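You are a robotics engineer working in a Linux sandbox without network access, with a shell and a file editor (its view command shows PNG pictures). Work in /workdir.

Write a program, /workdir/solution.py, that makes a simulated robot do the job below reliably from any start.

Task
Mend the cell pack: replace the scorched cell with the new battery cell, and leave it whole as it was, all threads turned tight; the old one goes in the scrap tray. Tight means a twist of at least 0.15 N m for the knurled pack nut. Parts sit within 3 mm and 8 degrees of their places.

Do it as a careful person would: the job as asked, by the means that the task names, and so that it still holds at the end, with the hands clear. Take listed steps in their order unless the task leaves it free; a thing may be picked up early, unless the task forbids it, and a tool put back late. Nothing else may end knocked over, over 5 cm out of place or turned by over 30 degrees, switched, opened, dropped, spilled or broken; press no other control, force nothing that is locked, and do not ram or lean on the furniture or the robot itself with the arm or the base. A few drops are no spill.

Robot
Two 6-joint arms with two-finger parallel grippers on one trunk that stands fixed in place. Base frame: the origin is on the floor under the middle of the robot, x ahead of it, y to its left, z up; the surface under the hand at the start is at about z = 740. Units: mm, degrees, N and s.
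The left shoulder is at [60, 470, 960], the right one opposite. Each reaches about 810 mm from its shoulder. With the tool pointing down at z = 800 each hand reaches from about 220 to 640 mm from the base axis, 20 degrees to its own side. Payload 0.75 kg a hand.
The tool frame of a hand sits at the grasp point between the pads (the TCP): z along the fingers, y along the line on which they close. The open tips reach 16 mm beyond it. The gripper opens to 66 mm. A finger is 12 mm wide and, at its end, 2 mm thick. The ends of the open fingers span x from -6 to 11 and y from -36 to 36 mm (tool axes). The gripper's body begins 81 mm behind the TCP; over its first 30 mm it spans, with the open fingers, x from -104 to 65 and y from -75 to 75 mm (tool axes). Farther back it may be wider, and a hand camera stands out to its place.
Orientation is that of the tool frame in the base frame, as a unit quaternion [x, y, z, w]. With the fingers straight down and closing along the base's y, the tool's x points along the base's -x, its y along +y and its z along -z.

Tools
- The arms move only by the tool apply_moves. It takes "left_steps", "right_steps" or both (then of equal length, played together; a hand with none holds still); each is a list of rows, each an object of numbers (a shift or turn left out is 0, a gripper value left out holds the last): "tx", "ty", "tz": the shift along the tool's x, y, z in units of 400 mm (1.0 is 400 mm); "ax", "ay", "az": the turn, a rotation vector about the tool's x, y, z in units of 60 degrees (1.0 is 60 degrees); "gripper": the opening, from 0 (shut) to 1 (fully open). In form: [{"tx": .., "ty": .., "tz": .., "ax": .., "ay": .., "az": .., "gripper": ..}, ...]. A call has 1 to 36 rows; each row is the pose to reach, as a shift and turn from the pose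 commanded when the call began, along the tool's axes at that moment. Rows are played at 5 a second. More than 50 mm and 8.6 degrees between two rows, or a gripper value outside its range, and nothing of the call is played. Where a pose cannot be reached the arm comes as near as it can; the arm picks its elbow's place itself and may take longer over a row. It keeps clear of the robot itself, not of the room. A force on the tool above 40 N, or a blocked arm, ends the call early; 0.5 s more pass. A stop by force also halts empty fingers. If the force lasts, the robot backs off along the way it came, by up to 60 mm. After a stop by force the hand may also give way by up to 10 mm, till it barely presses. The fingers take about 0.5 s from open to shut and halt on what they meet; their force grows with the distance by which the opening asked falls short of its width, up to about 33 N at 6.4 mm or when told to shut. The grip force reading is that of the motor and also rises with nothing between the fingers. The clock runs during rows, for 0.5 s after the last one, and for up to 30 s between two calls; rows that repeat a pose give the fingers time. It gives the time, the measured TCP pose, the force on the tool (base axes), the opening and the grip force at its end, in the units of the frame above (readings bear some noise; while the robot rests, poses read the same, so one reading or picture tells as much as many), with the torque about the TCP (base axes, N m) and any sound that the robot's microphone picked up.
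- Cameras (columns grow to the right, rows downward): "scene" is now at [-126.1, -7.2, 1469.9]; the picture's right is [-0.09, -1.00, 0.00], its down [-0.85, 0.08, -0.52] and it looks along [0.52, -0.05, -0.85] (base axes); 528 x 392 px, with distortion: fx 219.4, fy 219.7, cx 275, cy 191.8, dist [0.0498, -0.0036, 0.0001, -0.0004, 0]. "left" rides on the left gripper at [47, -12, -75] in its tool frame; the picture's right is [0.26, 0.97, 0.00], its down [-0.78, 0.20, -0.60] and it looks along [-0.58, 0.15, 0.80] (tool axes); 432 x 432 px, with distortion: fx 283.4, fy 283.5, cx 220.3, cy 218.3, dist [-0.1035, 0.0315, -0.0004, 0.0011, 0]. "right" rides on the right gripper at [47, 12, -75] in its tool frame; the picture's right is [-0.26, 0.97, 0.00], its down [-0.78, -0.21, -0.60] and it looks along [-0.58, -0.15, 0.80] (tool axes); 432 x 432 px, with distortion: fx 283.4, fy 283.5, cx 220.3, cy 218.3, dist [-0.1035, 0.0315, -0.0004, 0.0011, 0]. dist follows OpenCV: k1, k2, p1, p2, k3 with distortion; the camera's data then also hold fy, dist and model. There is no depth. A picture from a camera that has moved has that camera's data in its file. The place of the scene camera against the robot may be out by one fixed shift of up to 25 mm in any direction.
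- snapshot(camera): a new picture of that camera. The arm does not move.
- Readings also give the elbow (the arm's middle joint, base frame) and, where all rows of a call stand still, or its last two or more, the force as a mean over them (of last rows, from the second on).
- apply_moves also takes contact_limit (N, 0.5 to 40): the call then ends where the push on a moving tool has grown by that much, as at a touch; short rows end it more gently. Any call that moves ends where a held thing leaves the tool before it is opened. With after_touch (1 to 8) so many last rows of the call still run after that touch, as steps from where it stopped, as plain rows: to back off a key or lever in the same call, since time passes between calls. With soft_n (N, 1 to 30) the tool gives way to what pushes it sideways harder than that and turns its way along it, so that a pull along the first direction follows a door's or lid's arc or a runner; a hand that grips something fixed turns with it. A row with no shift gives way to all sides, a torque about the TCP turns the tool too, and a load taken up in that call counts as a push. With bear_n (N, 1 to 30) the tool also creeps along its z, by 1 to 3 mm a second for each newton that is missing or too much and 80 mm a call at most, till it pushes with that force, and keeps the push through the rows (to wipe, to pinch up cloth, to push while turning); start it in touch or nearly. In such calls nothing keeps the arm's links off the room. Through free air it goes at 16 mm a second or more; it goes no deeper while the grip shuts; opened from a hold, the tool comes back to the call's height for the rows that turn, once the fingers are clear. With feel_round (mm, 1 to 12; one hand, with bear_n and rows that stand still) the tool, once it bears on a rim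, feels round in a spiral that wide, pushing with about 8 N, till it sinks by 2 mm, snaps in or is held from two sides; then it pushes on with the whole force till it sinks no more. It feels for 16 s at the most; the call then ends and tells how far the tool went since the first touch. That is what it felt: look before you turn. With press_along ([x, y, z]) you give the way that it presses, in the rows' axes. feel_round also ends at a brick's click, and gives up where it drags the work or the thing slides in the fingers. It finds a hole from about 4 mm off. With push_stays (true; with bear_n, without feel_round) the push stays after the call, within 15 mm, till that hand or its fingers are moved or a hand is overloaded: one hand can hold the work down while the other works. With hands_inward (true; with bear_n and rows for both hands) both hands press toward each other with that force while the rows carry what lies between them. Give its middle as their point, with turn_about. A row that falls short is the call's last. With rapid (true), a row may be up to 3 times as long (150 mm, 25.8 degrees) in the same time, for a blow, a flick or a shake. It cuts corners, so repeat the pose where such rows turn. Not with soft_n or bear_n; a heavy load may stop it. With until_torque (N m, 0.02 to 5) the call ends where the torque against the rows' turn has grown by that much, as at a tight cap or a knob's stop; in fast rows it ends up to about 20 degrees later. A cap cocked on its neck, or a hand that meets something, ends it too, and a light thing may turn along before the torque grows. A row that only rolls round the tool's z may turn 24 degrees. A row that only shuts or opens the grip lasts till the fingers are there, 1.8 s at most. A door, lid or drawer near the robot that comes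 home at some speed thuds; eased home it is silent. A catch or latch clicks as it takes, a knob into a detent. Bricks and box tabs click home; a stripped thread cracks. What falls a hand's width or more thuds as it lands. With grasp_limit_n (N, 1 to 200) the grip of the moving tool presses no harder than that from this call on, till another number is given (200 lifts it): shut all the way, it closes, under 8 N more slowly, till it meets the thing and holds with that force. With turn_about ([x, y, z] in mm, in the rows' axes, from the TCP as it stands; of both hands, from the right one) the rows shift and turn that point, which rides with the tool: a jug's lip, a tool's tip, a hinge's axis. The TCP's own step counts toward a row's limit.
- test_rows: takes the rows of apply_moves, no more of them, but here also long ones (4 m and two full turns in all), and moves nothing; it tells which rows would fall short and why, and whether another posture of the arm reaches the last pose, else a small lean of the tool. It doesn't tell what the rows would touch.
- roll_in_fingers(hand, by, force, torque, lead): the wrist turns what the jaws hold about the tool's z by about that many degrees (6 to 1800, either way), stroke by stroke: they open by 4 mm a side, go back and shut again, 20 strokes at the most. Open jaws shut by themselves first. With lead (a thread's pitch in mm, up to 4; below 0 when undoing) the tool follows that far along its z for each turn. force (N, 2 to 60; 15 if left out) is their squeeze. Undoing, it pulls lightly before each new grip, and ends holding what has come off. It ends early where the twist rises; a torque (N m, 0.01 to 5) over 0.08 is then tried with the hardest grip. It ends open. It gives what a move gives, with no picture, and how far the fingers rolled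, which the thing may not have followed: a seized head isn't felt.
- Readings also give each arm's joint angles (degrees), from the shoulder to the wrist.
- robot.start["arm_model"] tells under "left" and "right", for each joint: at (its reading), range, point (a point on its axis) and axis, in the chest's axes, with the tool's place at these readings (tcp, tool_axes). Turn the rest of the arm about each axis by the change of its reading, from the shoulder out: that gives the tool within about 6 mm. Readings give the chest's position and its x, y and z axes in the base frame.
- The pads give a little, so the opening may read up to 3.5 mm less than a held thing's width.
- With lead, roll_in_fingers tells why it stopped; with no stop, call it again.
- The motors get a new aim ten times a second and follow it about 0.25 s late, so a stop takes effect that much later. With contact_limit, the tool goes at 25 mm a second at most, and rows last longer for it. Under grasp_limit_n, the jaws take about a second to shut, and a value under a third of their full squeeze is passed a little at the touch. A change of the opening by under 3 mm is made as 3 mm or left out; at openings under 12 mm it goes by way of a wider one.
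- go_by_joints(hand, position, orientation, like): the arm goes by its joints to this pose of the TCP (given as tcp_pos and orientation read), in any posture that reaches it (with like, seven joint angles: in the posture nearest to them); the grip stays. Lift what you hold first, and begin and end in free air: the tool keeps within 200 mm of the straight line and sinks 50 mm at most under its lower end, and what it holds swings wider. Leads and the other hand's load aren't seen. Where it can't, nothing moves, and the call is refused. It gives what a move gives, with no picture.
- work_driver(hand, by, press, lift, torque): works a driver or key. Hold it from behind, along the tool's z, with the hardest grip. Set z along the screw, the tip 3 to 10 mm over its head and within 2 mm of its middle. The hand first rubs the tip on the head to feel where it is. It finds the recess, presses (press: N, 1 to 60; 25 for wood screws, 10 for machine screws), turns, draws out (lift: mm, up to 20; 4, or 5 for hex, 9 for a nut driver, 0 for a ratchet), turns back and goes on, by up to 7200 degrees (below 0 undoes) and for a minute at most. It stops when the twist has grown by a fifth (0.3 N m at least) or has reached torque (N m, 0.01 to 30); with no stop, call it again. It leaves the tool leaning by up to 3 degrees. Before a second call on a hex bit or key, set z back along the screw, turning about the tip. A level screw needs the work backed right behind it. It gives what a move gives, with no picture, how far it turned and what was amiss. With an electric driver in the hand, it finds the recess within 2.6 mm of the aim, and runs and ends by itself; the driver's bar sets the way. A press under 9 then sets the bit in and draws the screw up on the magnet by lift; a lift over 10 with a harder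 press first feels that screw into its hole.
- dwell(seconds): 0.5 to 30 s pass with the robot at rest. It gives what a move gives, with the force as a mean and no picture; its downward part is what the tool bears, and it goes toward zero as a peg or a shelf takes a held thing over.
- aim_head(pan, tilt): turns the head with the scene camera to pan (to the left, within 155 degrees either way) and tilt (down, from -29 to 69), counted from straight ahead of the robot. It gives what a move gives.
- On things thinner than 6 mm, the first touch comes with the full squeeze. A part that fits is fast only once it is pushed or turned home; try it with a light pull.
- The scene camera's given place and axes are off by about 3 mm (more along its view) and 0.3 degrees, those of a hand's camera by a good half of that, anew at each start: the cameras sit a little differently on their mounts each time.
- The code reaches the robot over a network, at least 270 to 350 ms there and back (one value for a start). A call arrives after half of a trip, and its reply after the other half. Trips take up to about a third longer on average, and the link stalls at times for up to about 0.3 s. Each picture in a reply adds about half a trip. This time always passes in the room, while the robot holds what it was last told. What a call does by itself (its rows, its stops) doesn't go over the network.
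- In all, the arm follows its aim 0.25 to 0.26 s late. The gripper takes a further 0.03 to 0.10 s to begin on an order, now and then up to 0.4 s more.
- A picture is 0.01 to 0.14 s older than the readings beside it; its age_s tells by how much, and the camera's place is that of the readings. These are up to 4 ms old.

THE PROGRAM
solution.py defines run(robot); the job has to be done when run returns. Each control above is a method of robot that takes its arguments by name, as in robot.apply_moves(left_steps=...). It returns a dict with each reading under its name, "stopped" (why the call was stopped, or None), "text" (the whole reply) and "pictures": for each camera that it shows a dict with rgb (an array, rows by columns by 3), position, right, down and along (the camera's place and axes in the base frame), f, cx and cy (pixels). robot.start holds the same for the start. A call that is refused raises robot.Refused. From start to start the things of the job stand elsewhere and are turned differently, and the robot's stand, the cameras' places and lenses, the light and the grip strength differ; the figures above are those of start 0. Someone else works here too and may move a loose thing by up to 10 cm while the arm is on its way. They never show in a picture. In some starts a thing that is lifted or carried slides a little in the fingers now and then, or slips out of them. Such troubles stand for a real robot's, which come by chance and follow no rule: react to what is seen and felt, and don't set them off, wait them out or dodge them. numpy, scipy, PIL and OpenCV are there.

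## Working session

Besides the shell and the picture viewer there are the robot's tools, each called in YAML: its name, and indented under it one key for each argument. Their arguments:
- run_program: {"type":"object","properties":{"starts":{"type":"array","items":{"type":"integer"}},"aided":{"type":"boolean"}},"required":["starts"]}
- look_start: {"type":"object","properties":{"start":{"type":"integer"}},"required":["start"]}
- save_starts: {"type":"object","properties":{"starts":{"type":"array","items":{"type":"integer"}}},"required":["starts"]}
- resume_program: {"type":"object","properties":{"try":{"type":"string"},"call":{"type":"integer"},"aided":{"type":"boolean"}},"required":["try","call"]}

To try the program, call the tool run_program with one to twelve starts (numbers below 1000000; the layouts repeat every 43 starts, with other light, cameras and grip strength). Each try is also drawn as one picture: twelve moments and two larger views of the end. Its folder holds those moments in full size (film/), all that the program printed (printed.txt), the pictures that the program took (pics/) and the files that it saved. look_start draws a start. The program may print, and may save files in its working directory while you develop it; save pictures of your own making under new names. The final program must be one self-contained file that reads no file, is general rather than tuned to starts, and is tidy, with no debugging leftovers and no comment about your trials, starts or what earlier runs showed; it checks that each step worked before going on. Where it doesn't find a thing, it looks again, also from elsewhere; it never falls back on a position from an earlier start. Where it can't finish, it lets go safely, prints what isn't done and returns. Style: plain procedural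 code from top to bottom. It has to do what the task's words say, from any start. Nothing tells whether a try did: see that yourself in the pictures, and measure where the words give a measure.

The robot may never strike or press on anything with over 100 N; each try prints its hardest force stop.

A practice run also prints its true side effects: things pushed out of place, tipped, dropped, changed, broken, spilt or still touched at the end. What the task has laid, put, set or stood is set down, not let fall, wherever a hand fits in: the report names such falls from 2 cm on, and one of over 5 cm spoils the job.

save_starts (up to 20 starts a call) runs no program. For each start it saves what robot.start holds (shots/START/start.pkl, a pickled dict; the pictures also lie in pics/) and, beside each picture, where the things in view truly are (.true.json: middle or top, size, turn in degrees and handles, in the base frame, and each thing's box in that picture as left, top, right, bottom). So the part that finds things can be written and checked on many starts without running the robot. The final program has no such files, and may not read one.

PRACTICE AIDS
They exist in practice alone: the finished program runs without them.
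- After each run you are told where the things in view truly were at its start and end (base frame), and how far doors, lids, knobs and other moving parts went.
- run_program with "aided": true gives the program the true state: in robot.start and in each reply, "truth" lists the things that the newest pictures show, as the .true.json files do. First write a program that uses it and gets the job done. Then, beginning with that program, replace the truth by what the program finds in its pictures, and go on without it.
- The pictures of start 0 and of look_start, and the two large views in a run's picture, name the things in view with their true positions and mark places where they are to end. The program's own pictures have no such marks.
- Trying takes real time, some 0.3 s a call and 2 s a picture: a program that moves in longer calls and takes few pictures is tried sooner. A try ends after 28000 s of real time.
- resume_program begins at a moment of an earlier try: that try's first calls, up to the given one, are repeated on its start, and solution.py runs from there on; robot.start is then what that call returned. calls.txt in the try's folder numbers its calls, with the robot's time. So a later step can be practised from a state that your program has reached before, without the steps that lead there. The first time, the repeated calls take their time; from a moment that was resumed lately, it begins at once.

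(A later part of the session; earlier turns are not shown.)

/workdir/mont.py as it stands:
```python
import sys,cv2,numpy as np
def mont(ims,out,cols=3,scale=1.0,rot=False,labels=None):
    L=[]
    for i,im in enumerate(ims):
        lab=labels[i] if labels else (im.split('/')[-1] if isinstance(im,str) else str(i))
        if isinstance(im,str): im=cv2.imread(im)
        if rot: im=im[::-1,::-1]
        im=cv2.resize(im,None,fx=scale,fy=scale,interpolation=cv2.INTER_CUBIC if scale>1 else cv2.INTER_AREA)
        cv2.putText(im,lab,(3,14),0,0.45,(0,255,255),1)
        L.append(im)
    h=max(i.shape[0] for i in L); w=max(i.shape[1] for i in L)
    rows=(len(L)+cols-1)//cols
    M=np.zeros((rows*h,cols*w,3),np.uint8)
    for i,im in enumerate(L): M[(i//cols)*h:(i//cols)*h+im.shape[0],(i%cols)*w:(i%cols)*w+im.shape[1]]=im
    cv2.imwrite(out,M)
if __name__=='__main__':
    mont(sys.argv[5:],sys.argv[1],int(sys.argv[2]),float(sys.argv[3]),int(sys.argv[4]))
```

```bash
cd /workdir; ls; wc -l src/*.py dev.py; cat dev.py; cat src/a_geom.py
```

```text
__pycache__
an1.py
an2.py
an3.py
an4.py
an5.py
an6.py
an7.py
dev.py
lib0.py
mont.py
ov.py
pics
plot.py
runs
shots
solution.py
src
src_old
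start0
vis0.py
x.py
y.py
  200 src/a_geom.py
   60 src/b_vis.py
  209 src/c_model.py
   64 src/d_find.py
  198 src/e_move.py
   83 src/f_room.py
  238 src/g_look.py
  161 src/h_handle.py
  483 src/i_task.py
   53 dev.py
 1749 total
import glob,pickle,json,sys,time
for _f in sorted(glob.glob('/workdir/src/[a-w]_*.py')): exec(compile(open(_f).read(),_f,'exec'))
from mont import mont
np.set_printoptions(precision=2,suppress=True,linewidth=200)
def rpose(r,h): return frame(Rotation.from_quat(r[h+'_orientation']).as_matrix(),r[h+'_tcp_pos'])
def draw(p,solids,M,others=(),sc=3,half=100):
    X,u,nn,a,b=visible_edges(p,solids,M,others)
    im=cv2.resize((255*(p['rgb'][:,:,::-1]/255.)**0.7).astype(np.uint8),None,fx=sc,fy=sc,interpolation=cv2.INTER_CUBIC)
    if len(X)==0: return cv2.resize(im,(int(2*half*sc),)*2)
    off,w=find_edges(p,u,nn,a,b,3)
    for a,ww,o in zip(u,w,off): cv2.circle(im,tuple(((a+.5)*sc).astype(int)),1,(0,255,0) if ww>.5 and abs(o)<1 else (0,0,255),-1)
    c=((u.min(0)+u.max(0))/2*sc).astype(int); h=int(half*sc); c=np.clip(c,h,np.array(im.shape[1::-1])-h)
    return im[c[1]-h:c[1]+h,c[0]-h:c[0]+h]
def lastrun(k=-1): return sorted(glob.glob('/workdir/runs/*'))[k]
_TR=[None]
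def trace(*a):
    if _TR[0] is None: _TR[0]=open('o.txt','w') if '/runs/' in __import__('os').getcwd() else sys.stdout
    print(STATE.get('reply',{}).get('time'),*[round(float(x),2) if isinstance(x,(float,np.floating)) else x for x in a],file=_TR[0],flush=True)
def extra(r): return [l for l in r['text'].split('\n') if not l.startswith(('left_','right_','chest','head','time','stops so far','left joints allow','right joints allow'))]
def truth(name,r=None): return [(t['centre'],t['yaw'],t['tilt']) for t in (r or STATE['reply'])['truth'] if t['name']==name]
def checkpoint(name,**kw):
    pickle.dump((ARMS,{k:v for k,v in STATE.items() if k!='robot'},kw,PLACES,FITTED,_N[0]),open(name+'.pkl','wb')); trace('CHECKPOINT',name,_N[0])
def restore(robot,path):
    a,s,kw,pl,fi,n=pickle.load(open(path,'rb')); ARMS.update(a); STATE.update(s); STATE['robot']=robot; PLACES.update(pl); FITTED.update(fi); _N[0]=n; return kw
def trace_if(c,*a):
    if c: trace(*a)
def trace_picture(p):
    p['meta']=dict(places=dict(PLACES),fitted=set(FITTED),arms={h:dict(a) for h,a in ARMS.items()},truth=STATE['reply'].get('truth')); dump(p,'p%04d'%_N[0]); trace('pic',_N[0])
def trace_step(k):
    checkpoint('s%d'%k); trace('STEP',k,STEPS[k][1],{n:tuple(int(v) for v in [*p[:3,3],heading(p[:3,0])]) for n,p in PLACES.items()})
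def resume(robot,run,k,last=99):
    restore(robot,f'/workdir/runs/{run}/s{k}.pkl')
    for j in range(k,min(last+1,len(STEPS))):
        trace_step(j)
        if not persist(STEPS[j][0],3): return
_N=[0]; _call=call
def call(name,**kw):
    _N[0]+=1; r=_call(name,**kw)
    if name!='snapshot' and (extra(r) or r['stopped']): trace('  #',_N[0],name,r['stopped'],extra(r))
    return r
def dump(p,name): pickle.dump({k:v for k,v in p.items() if k not in('like','image')},open(name+'.pic','wb'))
def load(f): return classify(pickle.load(open(f,'rb')))
def layout(s):
    o={}
    for c in ['scene','left','right']:
        for t in json.load(open(f'/workdir/shots/{s%43}/pics/000_{c}.true.json'))['things']:
            n=t['name']; k={'cell pack base':'pack','cell pack top':'pack','scrap tray':'tray','scrap':'tray','leaflet':'leaflet'}.get(n)
            if n=='battery cell' and t['centre'][2]<776: k='new'
            if k: o[k]=(np.array(t.get('centre',t.get('top'))[:2]),t['yaw'])
    return o
def classes(p):
    col={ORANGE:(0,140,255),GREEN:(0,200,0),TEAL:(220,220,0),GREY:(90,90,90),WHITE:(160,160,160),RED:(0,0,255),MAT:(120,0,0)}
    return np.clip(sum(p['like'][...,k:k+1]*np.array(c) for k,c in col.items()),0,255).astype(np.uint8)
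"""Replace the scorched cell of the cell pack.

The hand cameras locate each part by fitting a solid model to its edges. Views of the
pack calibrate the arms, and every grasp and insertion is aimed from a fresh picture.
Poses are 4 x 4 matrices; units are mm, degrees, N and s.
"""
from itertools import islice

import cv2
import numpy as np
from scipy.optimize import least_squares
from scipy.spatial import ConvexHull, cKDTree
from scipy.spatial.transform import Rotation

HANDS = ("left", "right")
TABLE_Z = 740.0
FULL_OPEN = 66.0
TIP = 16.0                      # the fingertips' reach beyond the TCP
WRIST = 200.0                   # from the wrist's centre to the TCP
REACH = 596.0                   # from the shoulder to the wrist's centre, at most
JOINTS = [0, 1, 3, 4, 5, 6]     # the six real joints among the seven readings
DOWN = np.diag([-1.0, 1.0, -1.0])

STATE = {}                      # the robot, its last reply and the plan
ARMS = {}                       # for each hand: model, calibration, commanded pose and load
PLACES = {}                     # the poses of the things that stand on the table
FITTED = set()                  # the parts in the pack, of "old", "new", "top" and "nut"

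inv = np.linalg.inv
norm = np.linalg.norm


class Setback(Exception):
    """A step did not work out and has to be begun again."""


def require(condition, complaint):
    if not condition:
        raise Setback(complaint)


# ---------------------------------------------------------------- geometry

def frame(rotation=None, position=None):
    pose = np.eye(4)
    if rotation is not None:
        pose[:3, :3] = rotation
    if position is not None:
        pose[:3, 3] = position
    return pose


def shift(x=0.0, y=0.0, z=0.0):
    return frame(position=[x, y, z])


def turn(x=0.0, y=0.0, z=0.0):
    return frame(Rotation.from_rotvec([x, y, z], degrees=True).as_matrix())


def turn_of(pose):
    return Rotation.from_matrix(pose[:3, :3]).as_rotvec(degrees=True)


def carry(pose, points):
    return np.asarray(points, float) @ pose[:3, :3].T + pose[:3, 3]


def unit(v):
    return v / np.maximum(norm(v, axis=-1, keepdims=True), 1e-9)


def ramp(x, low, high):
    return np.clip((x - low) / (high - low), 0, 1)


def heading(v):
    return float(np.degrees(np.arctan2(v[1], v[0])))


def toward(angle):
    return np.array([np.cos(np.radians(angle)), np.sin(np.radians(angle))])


def wrap(angle, period=360.0):
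    return (angle + period / 2) % period - period / 2


def lean_of(pose):
    """The angle between a part's z axis and the vertical."""
    return float(np.degrees(np.arccos(np.clip(pose[2, 2], -1, 1))))


def upright(xy, z, facing, tilt=0.0):
    """The tool at a place, its camera looking toward a heading; tilt raises it from pointing down."""
    return frame((turn(z=facing) @ turn(y=-tilt))[:3, :3] @ DOWN, [xy[0], xy[1], z])


def facing_of(pose):
    return heading(pose[:3, 1]) - 90


def grid(*axes):
    return np.stack(np.meshgrid(*axes, indexing="ij"), -1).reshape(-1, len(axes)).astype(float)


def ring(radius, z, count=8):
    return np.array([[*radius * toward(360 * k / count), z] for k in range(count)])


def fractions(count):
    """Equal steps up to 1, more than count of them."""
    return np.linspace(0, 1, int(count) + 2)[1:]


# ---------------------------------------------------------------- kinematics

def forward(hand, q):
    """The tool's pose at joint angles q, and its Jacobian."""
    model = ARMS[hand]["model"]
    pose = STATE["chest"]
    axes, points = [], []
    for angle, j in zip(q, JOINTS):
        axis, point = unit(np.array(model["axis"][j])), np.array(model["point"][j])
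        axes.append(pose[:3, :3] @ axis)
        points.append(carry(pose, point))
        pose = pose @ shift(*point) @ turn(*axis * (angle - model["at"][j])) @ shift(*-point)
    pose = pose @ frame(Rotation.from_matrix(np.array(model["tool_axes"]).T).as_matrix(), model["tcp"])
    axes = np.array(axes)
    return pose, np.vstack([np.radians(np.cross(axes, pose[:3, 3] - points)).T, axes.T])


def pose_error(goal, pose):
    return np.r_[goal[:3, 3] - pose[:3, 3], turn_of(goal[:3, :3] @ pose[:3, :3].T)]


def shoulder(hand):
    return carry(STATE["chest"], ARMS[hand]["model"]["point"][1])


def wrist_of(pose):
    return carry(pose, [0, 0, -WRIST])


def outward(hand, place):
    """The heading from a shoulder to a place."""
    return heading(np.asarray(place)[:2] - shoulder(hand)[:2])


def posture(hand, goal):
    """Rough joint angles for a pose, with the elbow up and the forearm rolled least."""
    side = -1 if hand == "left" else 1
    out = wrist_of(goal) - shoulder(hand)
    rise = heading([norm(out[:2]), out[2]])
    bend = np.degrees(np.arccos(min(norm(out) / 606, 0.995)))
    local = (inv(turn(z=heading(out)) @ turn(y=bend - rise)) @ goal)[:3, :3] @ [[0, 0, -1], [0, 1, 0], [1, 0, 0]]
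    roll, pitch, spin = Rotation.from_matrix(local).as_euler("XYX", degrees=True)
    if abs(roll) > 90:
        roll, pitch, spin = wrap(roll + 180), -pitch, wrap(spin + 180)
    return [side * heading(out), 78.7 - rise - bend, 11.3 + 2 * bend, side * roll, pitch, side * spin]


def inverse(hand, goal, q=None):
    """Joint angles for a pose, near q if that is given."""
    q = np.array(posture(hand, goal) if q is None else q, float)
    for _ in range(40):
        pose, jacobian = forward(hand, q)
        error = pose_error(goal, pose)
        if abs(error).max() < 1e-3:
            break
        step = np.linalg.solve(jacobian.T @ jacobian + 1e-4 * np.eye(6), jacobian.T @ error)
        q += step * min(1, 15 / max(abs(step).max(), 1e-9))
        q[2] = max(q[2], 14.0)
    return q


def reaches(hand, pose, sideways=False, limit=REACH):
    """Whether an arm reaches a pose with some play; only sideways may the wrist bend upward."""
    out = wrist_of(pose) - shoulder(hand)
    if norm(out) > limit or norm(out[:2]) < 190:
        return False
    q = posture(hand, pose)
    return q[1] < 67 and abs(q[5]) < 166 and (abs(q[4]) > 12 if sideways else 20 < q[4] < 120)


def within_reach(hand, pose):
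    """A pose drawn toward the shoulder as far as the arm needs it."""
    out = wrist_of(pose) - shoulder(hand)
    return shift(*unit(out[:2]) * min(0, np.sqrt(REACH ** 2 - out[2] ** 2) - norm(out[:2]))) @ pose


def line(hand, start, end, step):
    """Poses along a straight line, turning the way that the wrist's range allows."""
    first, last = (outward(hand, wrist_of(p)) + wrap(facing_of(p) - outward(hand, wrist_of(p))) for p in (start, end))
    spin = last - first if abs(last - first) < 345 else 0.0
    rest = turn_of(inv(turn(z=spin) @ start) @ end)
    return [frame((turn(z=spin * t) @ start @ turn(*rest * t))[:3, :3], start[:3, 3] * (1 - t) + end[:3, 3] * t)
            for t in fractions(max(norm(end[:3, 3] - start[:3, 3]) / step, (abs(spin) + norm(rest)) / 8))]
```

```bash
cd /workdir; cat src/b_vis.py src/c_model.py src/d_find.py
```

```text
# ---------------------------------------------------------------- pictures

BACK, SHINY, FINGER, ORANGE, GREEN, TEAL, GREY, BLACK, WHITE, RED, MAT = range(11)
HUES = {MAT: (136, 0.2), TEAL: (177, 0.35), GREEN: (217, 0.1), ORANGE: (309, 0.2), RED: (358, 0.35)}


def camera_pose(picture):
    axes = np.array([picture["right"], picture["down"], picture["along"]]).T
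    return frame(Rotation.from_matrix(axes).as_matrix(), picture["position"])


def project(picture, points):
    """Pixels of points given in the camera's frame."""
    points = np.asarray(points, float)
    depth = np.maximum(points[..., 2], 1e-3)
    x, y = points[..., 0] / depth, points[..., 1] / depth
    k1, k2, p1, p2, k3 = picture.get("dist", np.zeros(5))
    r = np.minimum(x * x + y * y, 4)
    gain = 1 + k1 * r + k2 * r ** 2 + k3 * r ** 3
    u = x * gain + 2 * p1 * x * y + p2 * (r + 2 * x * x)
    v = y * gain + p1 * (r + 2 * y * y) + 2 * p2 * x * y
    return np.stack([picture["f"] * u + picture["cx"], picture["fy"] * v + picture["cy"]], -1)


def rays(picture, pixels):
    """Directions through pixels in the camera's frame, scaled to unit depth."""
    matrix = np.array([[picture["f"], 0, picture["cx"]], [0, picture["fy"], picture["cy"]], [0, 0, 1]])
    flat = cv2.undistortPoints(np.asarray(pixels, float).reshape(-1, 1, 2), matrix,
                               np.asarray(picture.get("dist", np.zeros(5)), float))[:, 0]
    return np.c_[flat, np.ones(len(flat))]


def sample(image, pixels):
    """Interpolated values of a many-channel image at a 2-D array of pixels."""
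    x, y = pixels[..., 0].astype(np.float32), pixels[..., 1].astype(np.float32)
    return np.dstack([cv2.remap(image[..., k:k + 4], x, y, cv2.INTER_LINEAR, borderMode=cv2.BORDER_REPLICATE)
                      for k in range(0, image.shape[2], 4)])


def classify(picture):
    """Add to a picture how much each pixel looks like each material; the mat sets the white balance."""
    picture = dict(picture)
    picture.setdefault("fy", picture["f"])
    image = picture["image"] = picture["rgb"].astype(np.float32)
    level = np.log(cv2.GaussianBlur(image, (0, 0), 0.7) + 6)
    level[..., [0, 2]] -= level[..., 1:2]
    mat = (level[..., 2] - level[..., 0] > 0.3) & (level[..., 2] > 0.08) & (level[..., 1] > 3.8)
    level -= np.median(level[mat], 0) - [-0.33, 0, 0.32] if mat.sum() > 500 else [0, 4.7, 0]
    red, bright, blue = np.moveaxis(level, 2, 0)
    chroma, hue = np.hypot(red, blue), np.degrees(np.arctan2(blue, red))
    like = picture["like"] = np.zeros(image.shape[:2] + (MAT + 1,), np.float32)
    for material, (middle, least) in HUES.items():
        like[..., material] = ramp(chroma, least, least + 0.2) * ramp(abs(wrap(hue - middle)), 27, 15)
    like[..., MAT] *= ramp(bright, -1.0, -0.65)
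    like[..., GREY] = np.maximum(ramp(chroma, 0.3, 0.12), ramp(bright, -0.8, -1.2) * ramp(blue, -0.25, -0.1))
    like[..., BLACK] = like[..., GREY] * ramp(bright, -0.1, -0.5)
    like[..., WHITE] = ramp(chroma, 0.35, 0.15) * ramp(bright, -0.05, 0.25)
    return picture


# ---------------------------------------------------------------- solid models

def cylinder(radius, z0, z1, side, top=None, at=(0.0, 0.0), hole=0.0):
    """An upright cylinder or tube with sample points along its rims."""
    points, tangents = [], []
    for r, z in [(radius, z0), (radius, z1)] + [(hole, z1)] * (hole > 0):
        a = np.linspace(0, 2 * np.pi, max(10, int(4 * r)), endpoint=False)
        points.append(np.c_[at[0] + r * np.cos(a), at[1] + r * np.sin(a), np.full(len(a), z)])
        tangents.append(np.c_[-np.sin(a), np.cos(a), 0 * a])
    return dict(radius=radius, z0=z0, z1=z1, at=np.array(at, float), hole=hole, side=side,
                top=side if top is None else top, points=np.vstack(points), tangents=np.vstack(tangents))


def block(lower, upper, material):
    """The convex solid between two polygons, with sample points along its edges."""
    edges = [(ring[k - 1], ring[k]) for ring in (lower, upper) for k in range(len(ring))]
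    points, tangents = [], []
    for a, b in np.array(edges + list(zip(lower, upper)), float):
        length = norm(b - a)
        steps = np.arange(2.0, length - 1.5, 1.75)[:, None]
        points.append(a + steps * (b - a) / length)
        tangents.append(0 * steps + (b - a) / length)
    planes = np.unique(ConvexHull(np.vstack([lower, upper])).equations.round(6), axis=0)
    return dict(planes=planes, side=material, points=np.vstack(points), tangents=np.vstack(tangents))


def hexagon(z0, z1):
    corners = [32.1 * toward(a) for a in range(30, 390, 60)]
    return block([[*c, z0] for c in corners], [[*c, z1] for c in corners], ORANGE)


CELL_R, CELL_H = 9.2, 65.0
CUPS = [15.4 * toward(a) for a in (0, 120, 240)]    # in the base's frame
FLOOR_Z, RIM_Z, ROD_Z = 8.0, 26.0, 93.5             # heights over the base's foot
TOP_Z, NUT_Z = 67.0, 87.0                           # where the feet of top and nut sit
NUT_R, NUT_H = 12.9, 14.0

TITLES = {"pack": "the pack", "top": "the pack's top", "nut": "the nut", "old": "the scorched cell",
          "new": "the new cell", "tray": "the scrap tray"}
# Where the pads take a thing: over its foot and aside of the tool's axis; the opening before, and its width.
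GRIPS = {"pack": dict(height=TOP_Z + 11, aside=2.5, opening=FULL_OPEN, width=55.5),
         "top": dict(height=11, aside=2.5, opening=FULL_OPEN, width=55.5),
         "nut": dict(height=10.5, aside=0.5, opening=38, width=2 * NUT_R),
         "old": dict(height=55, aside=2.5, opening=33, width=2 * CELL_R),
         "new": dict(height=55, aside=2.5, opening=33, width=2 * CELL_R)}

BASE = [hexagon(1.0, FLOOR_Z + 0.5), cylinder(2.5, FLOOR_Z, ROD_Z, SHINY)]
BASE += [cylinder(12.3, FLOOR_Z, RIM_Z, ORANGE, at=c, hole=10.4) for c in CUPS]


def cell_model(side=TEAL, z=0.0, at=(0.0, 0.0)):
    return [cylinder(CELL_R, z, z + CELL_H - 1.5, side, TEAL, at=at),
            cylinder(7.2, z + CELL_H - 1.5, z + CELL_H - 1.4, WHITE, at=at)]


def scorched_model(side=GREY, z=0.0, at=(0.0, 0.0)):
    return [cylinder(CELL_R, z, z + CELL_H - 1.5, side, GREY, at=at)]


def top_model(z=0.0):
    chip = np.array([[15, -3.7, z + 14.7], [19, -3.7, z + 14.7], [19, 3.7, z + 14.7], [15, 3.7, z + 14.7]])
    return ([hexagon(z + 6, z + 14), cylinder(24.85, z + 14, z + 14.7, GREEN),
             cylinder(9.1, z + 14.7, z + 20, ORANGE)]
            + [cylinder(12.3, z, z + 6, ORANGE, at=c) for c in CUPS]
            + [block(carry(turn(z=a), chip), carry(turn(z=a), chip + [0, 0, 1]), GREY) for a in (0, 120, 240)])


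def nut_model(z=0.0):
    return [cylinder(NUT_R, z + 3, z + NUT_H, GREY)]


def model_of(name):
    """The solids of a thing. In the pack, the cells' mirroring sides and the nut only hide what is behind."""
    if name != "pack":
        return {"old": scorched_model, "new": cell_model, "top": top_model, "nut": nut_model}[name]()
    parts = {"old": scorched_model(SHINY, FLOOR_Z, CUPS[0]), "new": cell_model(SHINY, FLOOR_Z, CUPS[0]),
             "top": top_model(TOP_Z), "nut": [cylinder(NUT_R + 0.5, NUT_Z + 1, NUT_Z + NUT_H + 5, SHINY)]}
    solids = BASE + cell_model(SHINY, FLOOR_Z, CUPS[1]) + cell_model(SHINY, FLOOR_Z, CUPS[2])
    return solids + [solid for part in sorted(FITTED) for solid in parts[part]]


FINGER_TIP = np.array([[-1.4, 0, TIP], [8.1, 0, TIP], [8.1, 3.3, TIP], [-1.4, 3.3, TIP]])
FINGER_ROOT = np.array([[-17.9, 4.5, -30], [17.7, 4.5, -30], [17.7, 21.9, -30], [-17.9, 21.9, -30]])


def finger_model(width):
    gap = np.array([0, width / 2, 0])
    root = FINGER_TIP + 1.6 * (FINGER_ROOT - FINGER_TIP)
    return [block((FINGER_TIP + gap) * [1, s, 1], (root + gap) * [1, s, 1], FINGER) for s in (-1, 1)]


# ---------------------------------------------------------------- model fitting

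def cross_circle(origin, directions, radius):
    a, b = (directions ** 2).sum(1), directions @ origin
    root = np.sqrt(b * b - a * (origin @ origin - radius ** 2))
    return (-b - root) / a, (-b + root) / a


def cast(things, directions):
    """Distance and material where rays from the camera meet things: (solids, pose) pairs."""
    nearest, material = np.full(len(directions), np.inf), np.full(len(directions), BACK)
    for solids, pose in things:
        origin, ray = inv(pose)[:3, 3], directions @ pose[:3, :3]
        for s in solids:
            with np.errstate(all="ignore"):
                if "planes" in s:
                    rate = ray @ s["planes"][:, :3].T
                    t = -(s["planes"] @ np.r_[origin, 1]) / rate
                    enter, leave = np.where(rate < 0, t, -np.inf).max(1), np.where(rate > 0, t, np.inf).min(1)
                    face = np.full(len(ray), s["side"])
                else:
                    ends = np.sort((np.array([s["z0"], s["z1"]]) - origin[2]) / ray[:, 2:], axis=1)
                    enter, leave = cross_circle(origin[:2] - s["at"], ray[:, :2], s["radius"])
                    enter, leave = np.maximum(enter, ends[:, 0]), np.minimum(leave, ends[:, 1])
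                    if s["hole"]:
                        near, far = cross_circle(origin[:2] - s["at"], ray[:, :2], s["hole"])
                        enter = np.where((enter > near) & (enter < far), far, enter)
                    face = np.where(enter == ends[:, 0], s["top"], s["side"])
                hit = (enter < leave) & (enter < nearest) & (enter > 0)
            nearest[hit], material[hit] = enter[hit], face[hit]
    return nearest, material


def edge_points(solids, eye):
    """Points and tangents on the solids' edges and on their outlines as seen from eye."""
    points, tangents = [s["points"] for s in solids], [s["tangents"] for s in solids]
    for s in solids:
        if "radius" in s:
            away = eye[:2] - s["at"]
            spread = np.degrees(np.arccos(min(1, s["radius"] / max(norm(away), 1e-6))))
            heights = np.arange(s["z0"] + 0.75, s["z1"] - 0.5, 1.5)
            for side in (-1, 1):
                foot = s["at"] + s["radius"] * toward(heading(away) + side * spread)
                points.append(np.c_[np.tile(foot, (len(heights), 1)), heights])
                tangents.append(np.tile([0.0, 0.0, 1.0], (len(heights), 1)))
    return np.vstack(points), np.vstack(tangents)


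def visible_edges(picture, solids, pose, others):
    """The edge points that part two materials in the picture, with pixels, normals and materials."""
    points, tangents = edge_points(solids, inv(pose)[:3, 3])
    seen, along = carry(pose, points), tangents @ pose[:3, :3].T
    distance = norm(seen, axis=1)
    across = unit(np.cross(seen, along))
    margin = (2.2 * distance / picture["f"])[:, None]
    probes = np.vstack([seen + k * across for k in (-0.03, 0.03, -margin, margin)])
    depth, material = (a.reshape(4, -1) for a in cast([(solids, pose)] + list(others), unit(probes)))
    pixels = project(picture, seen)
    way = unit(project(picture, seen + 0.1 * along) - pixels)
    normals = np.c_[-way[:, 1], way[:, 0]]
    normals *= np.sign(((project(picture, seen + 0.1 * across) - pixels) * normals).sum(1))[:, None]
    low, high = material[:2].min(0), material[:2].max(0)
    keep = (abs(depth[:2].min(0) - distance) < 2.5) & (material[:2] == material[2:]).all(0)
    keep &= (low != high) & (high > FINGER) & (low != SHINY) & ~((low == FINGER) & (high == GREY)) & (seen[:, 2] > 10)
    keep &= (pixels > 3).all(1) & (pixels < np.array(picture["rgb"].shape[1::-1]) - 4).all(1)
    return points[keep], pixels[keep], normals[keep], material[0, keep], material[1, keep]


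def find_edges(picture, pixels, normals, before, after, reach):
    """Seek each edge along its normal; give its offset in pixels and how clear it is."""
    steps = np.arange(-reach - 3, reach + 4)
    like = sample(picture["like"], pixels[:, None] + steps[None, :, None] * normals[:, None])
    rows = np.arange(len(pixels))
    known = (before > FINGER).astype(int) + (after > FINGER)
    level = (like[rows, :, before] - like[rows, :, after]) / known[:, None]
    fall = (level[:, :-6] + level[:, 1:-5] + level[:, 2:-4] - level[:, 4:-2] - level[:, 5:-1] - level[:, 6:]) / 3
    steps = steps[3:-3]
    best = (fall * (1 - 0.3 * (steps / reach) ** 2)).argmax(1)
    offset = steps[best].astype(float)
    fine = np.linspace(-2.25, 2.25, 10)
    for _ in range(2):
        colour = sample(picture["image"], pixels[:, None] + (offset[:, None] + fine)[..., None] * normals[:, None])
        change = (colour[:, 0] - colour[:, -1])[:, None]
        share = np.clip(((colour - colour[:, -1:]) * change).sum(-1) / ((change ** 2).sum(-1) + 1e-6), 0, 1)
        offset += np.clip(share.sum(1) / 2 - 2.5, -1, 1)
    return offset, ramp(fall[rows, best], 0.2, 0.5)


def fit(picture, solids, pose, others, spread, searches, axes):
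    """Fit a model's pose in the camera's frame to the picture.

    spread is how far the pose may be off, in shifts and turns about axes in the model, and
    searches how many pixels far edges are sought, round by round. Gives the pose, the share
    of edge points that agree, and their number.
    """
    start, change = pose @ axes, np.zeros(6)
    prior = 1 / np.square(np.array(spread, float))

    def moved(d):
        return start @ shift(*d[:3]) @ turn(*d[3:]) @ inv(axes)

    for reach in searches:
        points, pixels, normals, before, after = visible_edges(picture, solids, moved(change), others)
        if len(points) < 8:
            return pose, 0.0, 0
        offset, clear = find_edges(picture, pixels, normals, before, after, reach)
        found = pixels + offset[:, None] * normals
        for k in range(4):
            misses = np.array([((project(picture, carry(moved(change + d), points)) - found) * normals).sum(1)
                               for d in np.vstack([np.zeros(6), 0.01 * np.eye(6)])])
            miss, jacobian = misses[0], (misses[1:] - misses[0]).T / 0.01
            weight = clear / (1 + (miss * (2 + k) / reach) ** 2) * min(1, 9 / reach ** 2)
            change -= np.linalg.solve(jacobian.T @ (jacobian * weight[:, None]) + np.diag(prior),
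                                      jacobian.T @ (miss * weight) + prior * change)
    good = (clear > 0.5) & (abs(miss) < 1)
    return moved(change), float(good.mean()), int(good.sum())


# ---------------------------------------------------------------- finding things

def rim(x, y, z):
    return np.vstack([grid([-x, x], [-0.75 * y, 0, 0.75 * y], [z]), grid([-0.8 * x, 0, 0.8 * x], [-y, y], [z])])


def sheet(across, heights):
    """Points on the leaflet's face, which leans back from its foot."""
    points = grid(across, [0], heights)
    points[:, 1] = 0.5 * points[:, 2]
    return points


# For each thing: the least score, and (weight, material, points) that tell it from its surroundings.
LOOKS = {
    "pack": (0.45, [(0.45, GREEN, ring(17, 82)), (0.35, ORANGE, ring(22, 8)), (0.2, MAT, ring(55, 0)),
                    (-0.6, GREEN, ring(38, 82)), (-0.3, WHITE, ring(45, 0))]),
    "open pack": (0.3, [(0.8, ORANGE, ring(25, 8, 12)), (0.2, MAT, ring(48, 0)), (-0.8, ORANGE, ring(42, 0)),
                        (-1.5, GREEN, ring(18, 15)), (-0.3, WHITE, ring(45, 0))]),
    "top": (0.5, [(0.55, GREEN, ring(17, 15, 11)), (0.2, ORANGE, ring(6, 20)), (0.25, MAT, ring(44, 7)),
                  (-0.6, GREEN, ring(32, 14))]),
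    "nut": (0.72, [(0.55, GREY, ring(9, 13)), (0.45, MAT, ring(22, 7, 12))]),
    "new": (0.5, [(0.45, WHITE, ring(4.8, 64, 6)), (0.3, TEAL, grid([0], [0], [8, 18, 28, 38])),
                  (0.25, MAT, ring(17, 64)), (-0.3, WHITE, ring(15, 64)), (-0.3, WHITE, ring(20, 0))]),
    "old": (0.65, [(0.35, GREY, ring(6, 64, 6)), (0.25, GREY, grid([0], [0], [8, 18, 28, 38])),
                   (0.2, MAT, ring(20, 64)), (0.2, MAT, ring(20, 0))]),
    "tray": (0.5, [(0.4, RED, grid([-40, 0, 40], [-25, 25], [20])), (0.6, RED, rim(63, 48, 33)),
                   (-0.6, RED, rim(80, 65, 25))]),
    "leaflet": (0.4, [(0.4, WHITE, sheet(range(-195, 196, 65), [7, 16])), (0.1, WHITE, sheet([-200, 200], [40, 90])),
                      (0.3, MAT, grid(range(-195, 196, 65), [-12], [0])), (0.1, MAT, sheet([-228, 228], [20])),
                      (1.0, GREEN, sheet(range(-190, 191, 20), [60]))]),
}


def vote(picture, kind, places):
    """How much the picture looks like a thing standing at each place (x, y, heading)."""
    camera, score = inv(picture["pose"]), 0
    size = np.array(picture["rgb"].shape[1::-1])
    spin = np.exp(1j * np.radians(places[:, 2:]))
    for weight, material, points in LOOKS[kind][1]:
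        flat = places[:, :1] + 1j * places[:, 1:2] + spin * (points[:, 0] + 1j * points[:, 1])
        seen = carry(camera, np.dstack([flat.real, flat.imag, 0 * flat.real + points[:, 2] + TABLE_Z]))
        pixels = np.rint(project(picture, seen)).clip(-1, size).astype(int)
        inside = ((pixels >= 0) & (pixels < size)).all(-1)
        pixels[~inside] = 0
        score += weight * (picture["like"][pixels[..., 1], pixels[..., 0], material] * inside).mean(1)
    return score


def spots(picture, kind, middle=(450.0, 0.0), reach=(320, 600), count=3):
    """The likeliest poses of a thing on the table about a place, best first."""
    step, turns = {"tray": (12, range(0, 180, 15)), "leaflet": (14, range(-170, -9, 4))}.get(kind, (3, [0]))
    places = grid(*[np.arange(m - r, m + r + 1, step) for m, r in zip(middle, reach)], turns)
    score, poses = vote(picture, kind, places), []
    while len(poses) < count and score.max() > LOOKS[kind][0]:
        near = places[score.argmax()] + grid(*[np.linspace(-1, 1, 9)] * 3) * [step, step, np.ptp(turns[:2])]
        fine = vote(picture, kind, near)
        x, y, angle = near[fine > fine.max() - 0.02].mean(0)
        trace("spot", kind, x, y, angle, fine.max())
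        poses.append(shift(x, y, TABLE_Z) @ turn(z=angle))
        score[norm(places[:, :2] - [x, y], axis=1) < 7 * step] = 0
    return poses
```

```bash
cd /workdir; cat src/e_move.py src/f_room.py
```

```text
# ---------------------------------------------------------------- moving

TOUCH = 7.0     # a push that exceeds the joints' friction


def call(name, **arguments):
    """Call the robot and keep its readings."""
    reply = getattr(STATE["robot"], name)(**arguments)
    if "left_tcp_pos" in reply:
        STATE["reply"] = reply
        for arm in ARMS.values():
            arm["seen"] = None
    return reply


def reading(hand, name):
    return STATE["reply"][hand + "_" + name]


def joints(hand):
    return np.array(reading(hand, "joint angles"))[JOINTS]


def read_pose(hand):
    """The tool's pose as the motors tell it; the camera's place tells it most finely."""
    arm = ARMS[hand]
    if arm["seen"] is not None:
        return arm["seen"]
    return frame(Rotation.from_quat(reading(hand, "orientation")).as_matrix(), reading(hand, "tcp_pos") + arm["bias"])


def angles(hand):
    """The joint readings, as finely as they are known."""
    return inverse(hand, read_pose(hand), joints(hand))


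def tool(hand):
    """The tool's true pose."""
    return forward(hand, angles(hand) + ARMS[hand]["offsets"])[0]


def lack(hand, goal, depth=TIP):
    """What a point on the tool's axis lacks to its goal: shifts and turns in the tool's axes."""
    error = inv(tool(hand) @ shift(z=depth)) @ goal @ shift(z=depth)
    return np.r_[error[:3, 3] @ error[:3, :3], turn_of(error)]


def pushing(hand):
    """The force with which the tool presses downward, friction included."""
    return reading(hand, "wrist_force")[2]


def fell_short(reply):
    return bool(reply["stopped"]) or "out of reach" in reply["text"]


def play(hand, aims, opening=None, **options):
    """Command poses as the motors reckon them, keep track of the last, and notice a lost load."""
    arm = ARMS[hand]
    rows = []
    for aim in aims:
        step = inv(arm["aim"]) @ aim
        values = np.r_[step[:3, 3] / 400, turn_of(step) / 60]
        rows.append(dict(zip(("tx", "ty", "tz", "ax", "ay", "az"), map(float, values))))
        if opening is not None:
            rows[-1]["gripper"] = float(np.clip(opening / FULL_OPEN, 0, 1))
    reply = call("apply_moves", **{hand + "_steps": rows}, **options)
    pose, lead = read_pose(hand), np.zeros(6)
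    if not fell_short(reply):
        lead = np.clip(pose_error(aims[-1], pose), [-9, -9, -20, -2, -2, -3], [9, 9, 22, 2, 2, 3])
        trace_if(abs(lead - pose_error(aims[-1], pose)).max() > 0, "clipped", hand, pose_error(aims[-1], pose))
    arm["aim"] = frame(turn(*lead[3:])[:3, :3] @ pose[:3, :3], pose[:3, 3] + lead[:3])
    if arm["load"] and reading(hand, "width") < 0.6 * GRIPS[arm["load"]]["width"]:
        name, arm["load"] = arm["load"], None
        PLACES.pop(name, None)
        FITTED.discard(name)
        raise Setback(f"{TITLES[name]} slipped out of the fingers")
    return reply


def glide(hand, q, opening=None, step=30.0):
    """Command a straight line to the pose of joint angles q."""
    aims = line(hand, ARMS[hand]["aim"], forward(hand, q)[0], step)
    return not any(fell_short(play(hand, aims[max(k - 1, 0):k + 20], opening)) for k in range(0, len(aims), 20))


def move(hand, goal, opening=None, step=30.0):
    """Go straight to a true pose, allowing for the friction in the shoulder."""
    near = norm(lack(hand, goal)[3:]) < 45
    q = inverse(hand, goal, joints(hand) if near else None) - ARMS[hand]["offsets"]
    q[1] += np.interp(q[1] - joints(hand)[1], [-0.5, 0.5], [-0.9, -0.1])
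    return glide(hand, q, opening, step)


def swing(hand, goal):
    """Go by the joints to a true pose, which lets the wrist bend the other way."""
    q = inverse(hand, goal) - ARMS[hand]["offsets"]
    aim = forward(hand, q)[0]
    reply = call("go_by_joints", hand=hand, position=aim[:3, 3].tolist(), like=np.insert(q, 2, 0.0).tolist(),
                 orientation=Rotation.from_matrix(aim[:3, :3]).as_quat().tolist())
    ARMS[hand]["aim"] = read_pose(hand) if reply["stopped"] else aim
    require(not reply["stopped"], f"the {hand} arm met something")


def steer(hand, goal, depth=TIP, advance=0.0):
    """Swivel the wrist to bring a point of the tool onto the goal's axis, and advance along it.

    The wrist makes the fine moves because the shoulder and the elbow stick and slip.
    """
    error = lack(hand, goal, depth)
    swivel = np.degrees(0.8 * np.array([-error[1], error[0]]) / (WRIST + depth))
    spin = error[5] * (abs(error[5]) > 0.4)
    aims = [shift(*goal[:3, 2] * advance * t) @ ARMS[hand]["aim"]
            @ shift(z=-WRIST) @ turn(*swivel * t, spin * t) @ shift(z=WRIST)
            for t in fractions(max(abs(advance) / 4, abs(spin) / 6))]
    going = not fell_short(play(hand, aims))
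    trace("steer", hand, lack(hand, goal, depth), reading(hand, "wrist_force"), turn_of(inv(read_pose(hand)) @ ARMS[hand]["aim"]))
    return going and norm(reading(hand, "wrist_force") * np.array([0.7, 0.7, 1])) < 16


def settle(hand, goal, near=1.0, along=3.0, depth=TIP):
    """Go to a true pose in free air and correct the soft joints' lag."""
    going = norm(lack(hand, goal)) < 12 or move(hand, goal)
    for _ in range(10):
        error, wrist = lack(hand, goal, depth), lack(hand, goal, -WRIST)
        if not going:
            break
        if norm(wrist[:2]) > 4 + near or abs(error[2]) > along + 3:
            q = angles(hand)
            change = inverse(hand, goal, q) - ARMS[hand]["offsets"] - q
            going = glide(hand, inverse(hand, ARMS[hand]["aim"], q) + change, step=8) and abs(pushing(hand)) < 14
            trace("shove", hand, lack(hand, goal, depth), reading(hand, "wrist_force"))
        elif norm(error[:2]) > near or abs(error[2]) > along or abs(error[5]) > 0.5 + near:
            going = steer(hand, goal, depth, error[2] * (abs(error[2]) > along))
        else:
            break
    error = lack(hand, goal, depth)
    require(norm(error[:2]) < near + 2.5 and abs(error[2]) < along + 3, f"the {hand} hand can't get to its place")


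def approach(hand, goal, near=0.8, depth=TIP):
    """Advance along the goal's axis to the goal or to a touch; give the distance that is left."""
    patience = 3
    for _ in range(20):
        error = lack(hand, goal, depth)
        patience -= error[2] < 1.2
        if patience < 0 or (error[2] < 1.2 and norm(error[:2]) < near) or pushing(hand) > TOUCH + 2:
            break
        if not steer(hand, goal, depth, np.interp(error[2], [1.1, 1.2, 6, 12, 40], [0, 1.5, 3.5, 5, 20])):
            break
    return lack(hand, goal, depth)[2]


def lower(hand, height):
    """Go down until the tool presses, or well past a height; give how far above that it stopped."""
    for _ in range(25):
        left = tool(hand)[2, 3] - height
        trace("lower", hand, left, reading(hand, "wrist_force"))
        if pushing(hand) > TOUCH + 3 * (left > 3) or left < -8:
            break
        drop = np.clip(left / 2, 3, 8)
        play(hand, [shift(z=-drop * t) @ ARMS[hand]["aim"] for t in fractions(drop / 4)])
    return tool(hand)[2, 3] - height


def withdraw(hand, distance):
    """Draw back along the tool's axis, after taking up the slack of shoulder and elbow."""
    aim = ARMS[hand]["aim"]
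    start = inverse(hand, aim, joints(hand))
    end = inverse(hand, shift(*tool(hand)[:3, 2] * -distance) @ aim, start)
    slack = np.array([0, 0.7, 0.5, 0, 0, 0])
    slack = np.clip(end - start, -slack, slack)
    play(hand, [forward(hand, start + slack + (end - start) * t)[0] for t in (0, 0, 0.5, 1)])


def back_off(hand, distance, depth=TIP):
    """Go back along the tool's axis, keeping a point of the tool on its line."""
    start = tool(hand)
    withdraw(hand, 5)
    for _ in range(16):
        if lack(hand, start)[2] > distance or not steer(hand, start, depth, -6):
            break
    return lack(hand, start)[2] > distance


def roll(hand, angle, step=15.0, **options):
    """Turn the wrist about the tool's axis; a positive angle tightens."""
    return play(hand, [ARMS[hand]["aim"] @ turn(z=angle * t) for t in fractions(abs(angle) / step)], **options)


def grip(hand, opening):
    """Set the fingers, and give the width at which they come to rest."""
    if opening > 0:
        ARMS[hand]["load"] = None
    play(hand, [ARMS[hand]["aim"]] * 3, opening)
    return reading(hand, "width")


# ---------------------------------------------------------------- room to move

DECK = np.vstack([grid([177], range(-420, 421, 10), [795, 815]), grid([117, 147, 177], range(-420, 421, 10), [838])])
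LATTICE = grid(*[np.linspace(-1, 1, 4)] * 3)


def outline(name):
    """Points on the outside of a thing, in its own frame."""
    if name == "leaflet":
        return sheet(range(-217, 218, 14), range(0, 267, 14))
    if name == "tray":
        return np.vstack([grid([-70, 70], range(-55, 56, 11), [15, 35]), grid(range(-70, 71, 10), [-55, 55], [15, 35])])
    rings = {"pack": [(32, 0), (28, 26), (25, 55), (32, 81), (NUT_R, NUT_Z + NUT_H)],
             "top": [(28, 0), (32, 14), (9, 20)], "nut": [(NUT_R, 0), (NUT_R, NUT_H)]}
    return np.vstack([ring(r, z, 12) for r, z in rings.get(name, [(CELL_R, z) for z in (0, 22, 44, CELL_H)])])


OUTLINES = {name: outline(name) for name in LOOKS}


def hand_boxes(opening, load=None, held=None):
    """Middles and half sizes of boxes round a gripper and its load, in the tool's frame."""
    half = opening / 2
    spans = [(-6, 11, half + 9, -5, TIP), (-18, 18, half + 22, -30, -5), (-28, 25, half + 27, -75, -30),
             (-22, 16, 75, -96, -75), (-115, -40, 22, -137, -95), (15, 66, 34, -95, -72), (-42, 42, 42, -240, -96)]
    boxes = [[[x0, -y, z0], [x1, y, z1]] for x0, x1, y, z0, z1 in spans]
    if load:
        points = carry(held, OUTLINES[load])
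        boxes.append([points.min(0), points.max(0)])
    low, high = np.swapaxes(boxes, 0, 1)
    return (high + low) / 2, (high - low) / 2


def hand_points(pose, opening=FULL_OPEN):
    middles, halves = hand_boxes(opening)
    return carry(pose, (middles[:, None] + halves[:, None] * LATTICE).reshape(-1, 3))


def obstacles(*but):
    """Points on the robot's deck, on the holding hand and on the things on the table, but for the named ones."""
    holder = [hand_points(tool(STATE["holder"]))] if STATE["holder"] else []
    return np.vstack([DECK, *holder] + [carry(p, OUTLINES[name]) for name, p in PLACES.items() if name not in but])


def room(poses, boxes, points):
    """The least distance, up to 40, from boxes that ride on the tool at some poses to points."""
    least = 40.0
    for pose in poses:
        local = carry(inv(pose), points)
        local = local[norm(local[:, :2], axis=1) < 160]
        beyond = abs(local[:, None] - boxes[0]) - boxes[1]
        least = np.min(norm(np.maximum(beyond, 0), axis=2) + np.minimum(beyond.max(2), 0), initial=least)
    return least


def travel(hand, goal, opening=None):
    """Go to a true pose, rising on the way no higher than is needed to clear everything."""
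    arm, start = ARMS[hand], tool(hand)
    boxes = hand_boxes(max(reading(hand, "width"), opening or 0), arm["load"], arm["held"])
    points, routes = obstacles(arm["load"]), []
    enough = min(18, room([start, goal], boxes, points) - 2)
    for level in max(start[2, 3], goal[2, 3]) + np.arange(0, 161, 20):
        ends = [within_reach(hand, shift(z=level - p[2, 3]) @ p) for p in (start, goal)]
        routes.append((room(line(hand, *ends, 15), boxes, points), ends))
        if routes[-1][0] > enough or level > 1020:
            break
    first, last = max(routes, key=lambda route: route[0])[1]
    stops = [first] * int(first[2, 3] > start[2, 3] + 8) + [last] * int(last[2, 3] > goal[2, 3] + 8)
    for stop in stops + [within_reach(hand, goal)]:
        move(hand, stop, opening, 20 if arm["load"] else 35)
        require(norm(lack(hand, stop)) < 25, f"the {hand} arm was stopped on its way")


def home(hand):
    place = (250, 330 if hand == "left" else -330)
    return upright(place, 1040, outward(hand, place))


def go_home(hand):
    if norm(lack(hand, home(hand))) > 40:
        travel(hand, home(hand))
```

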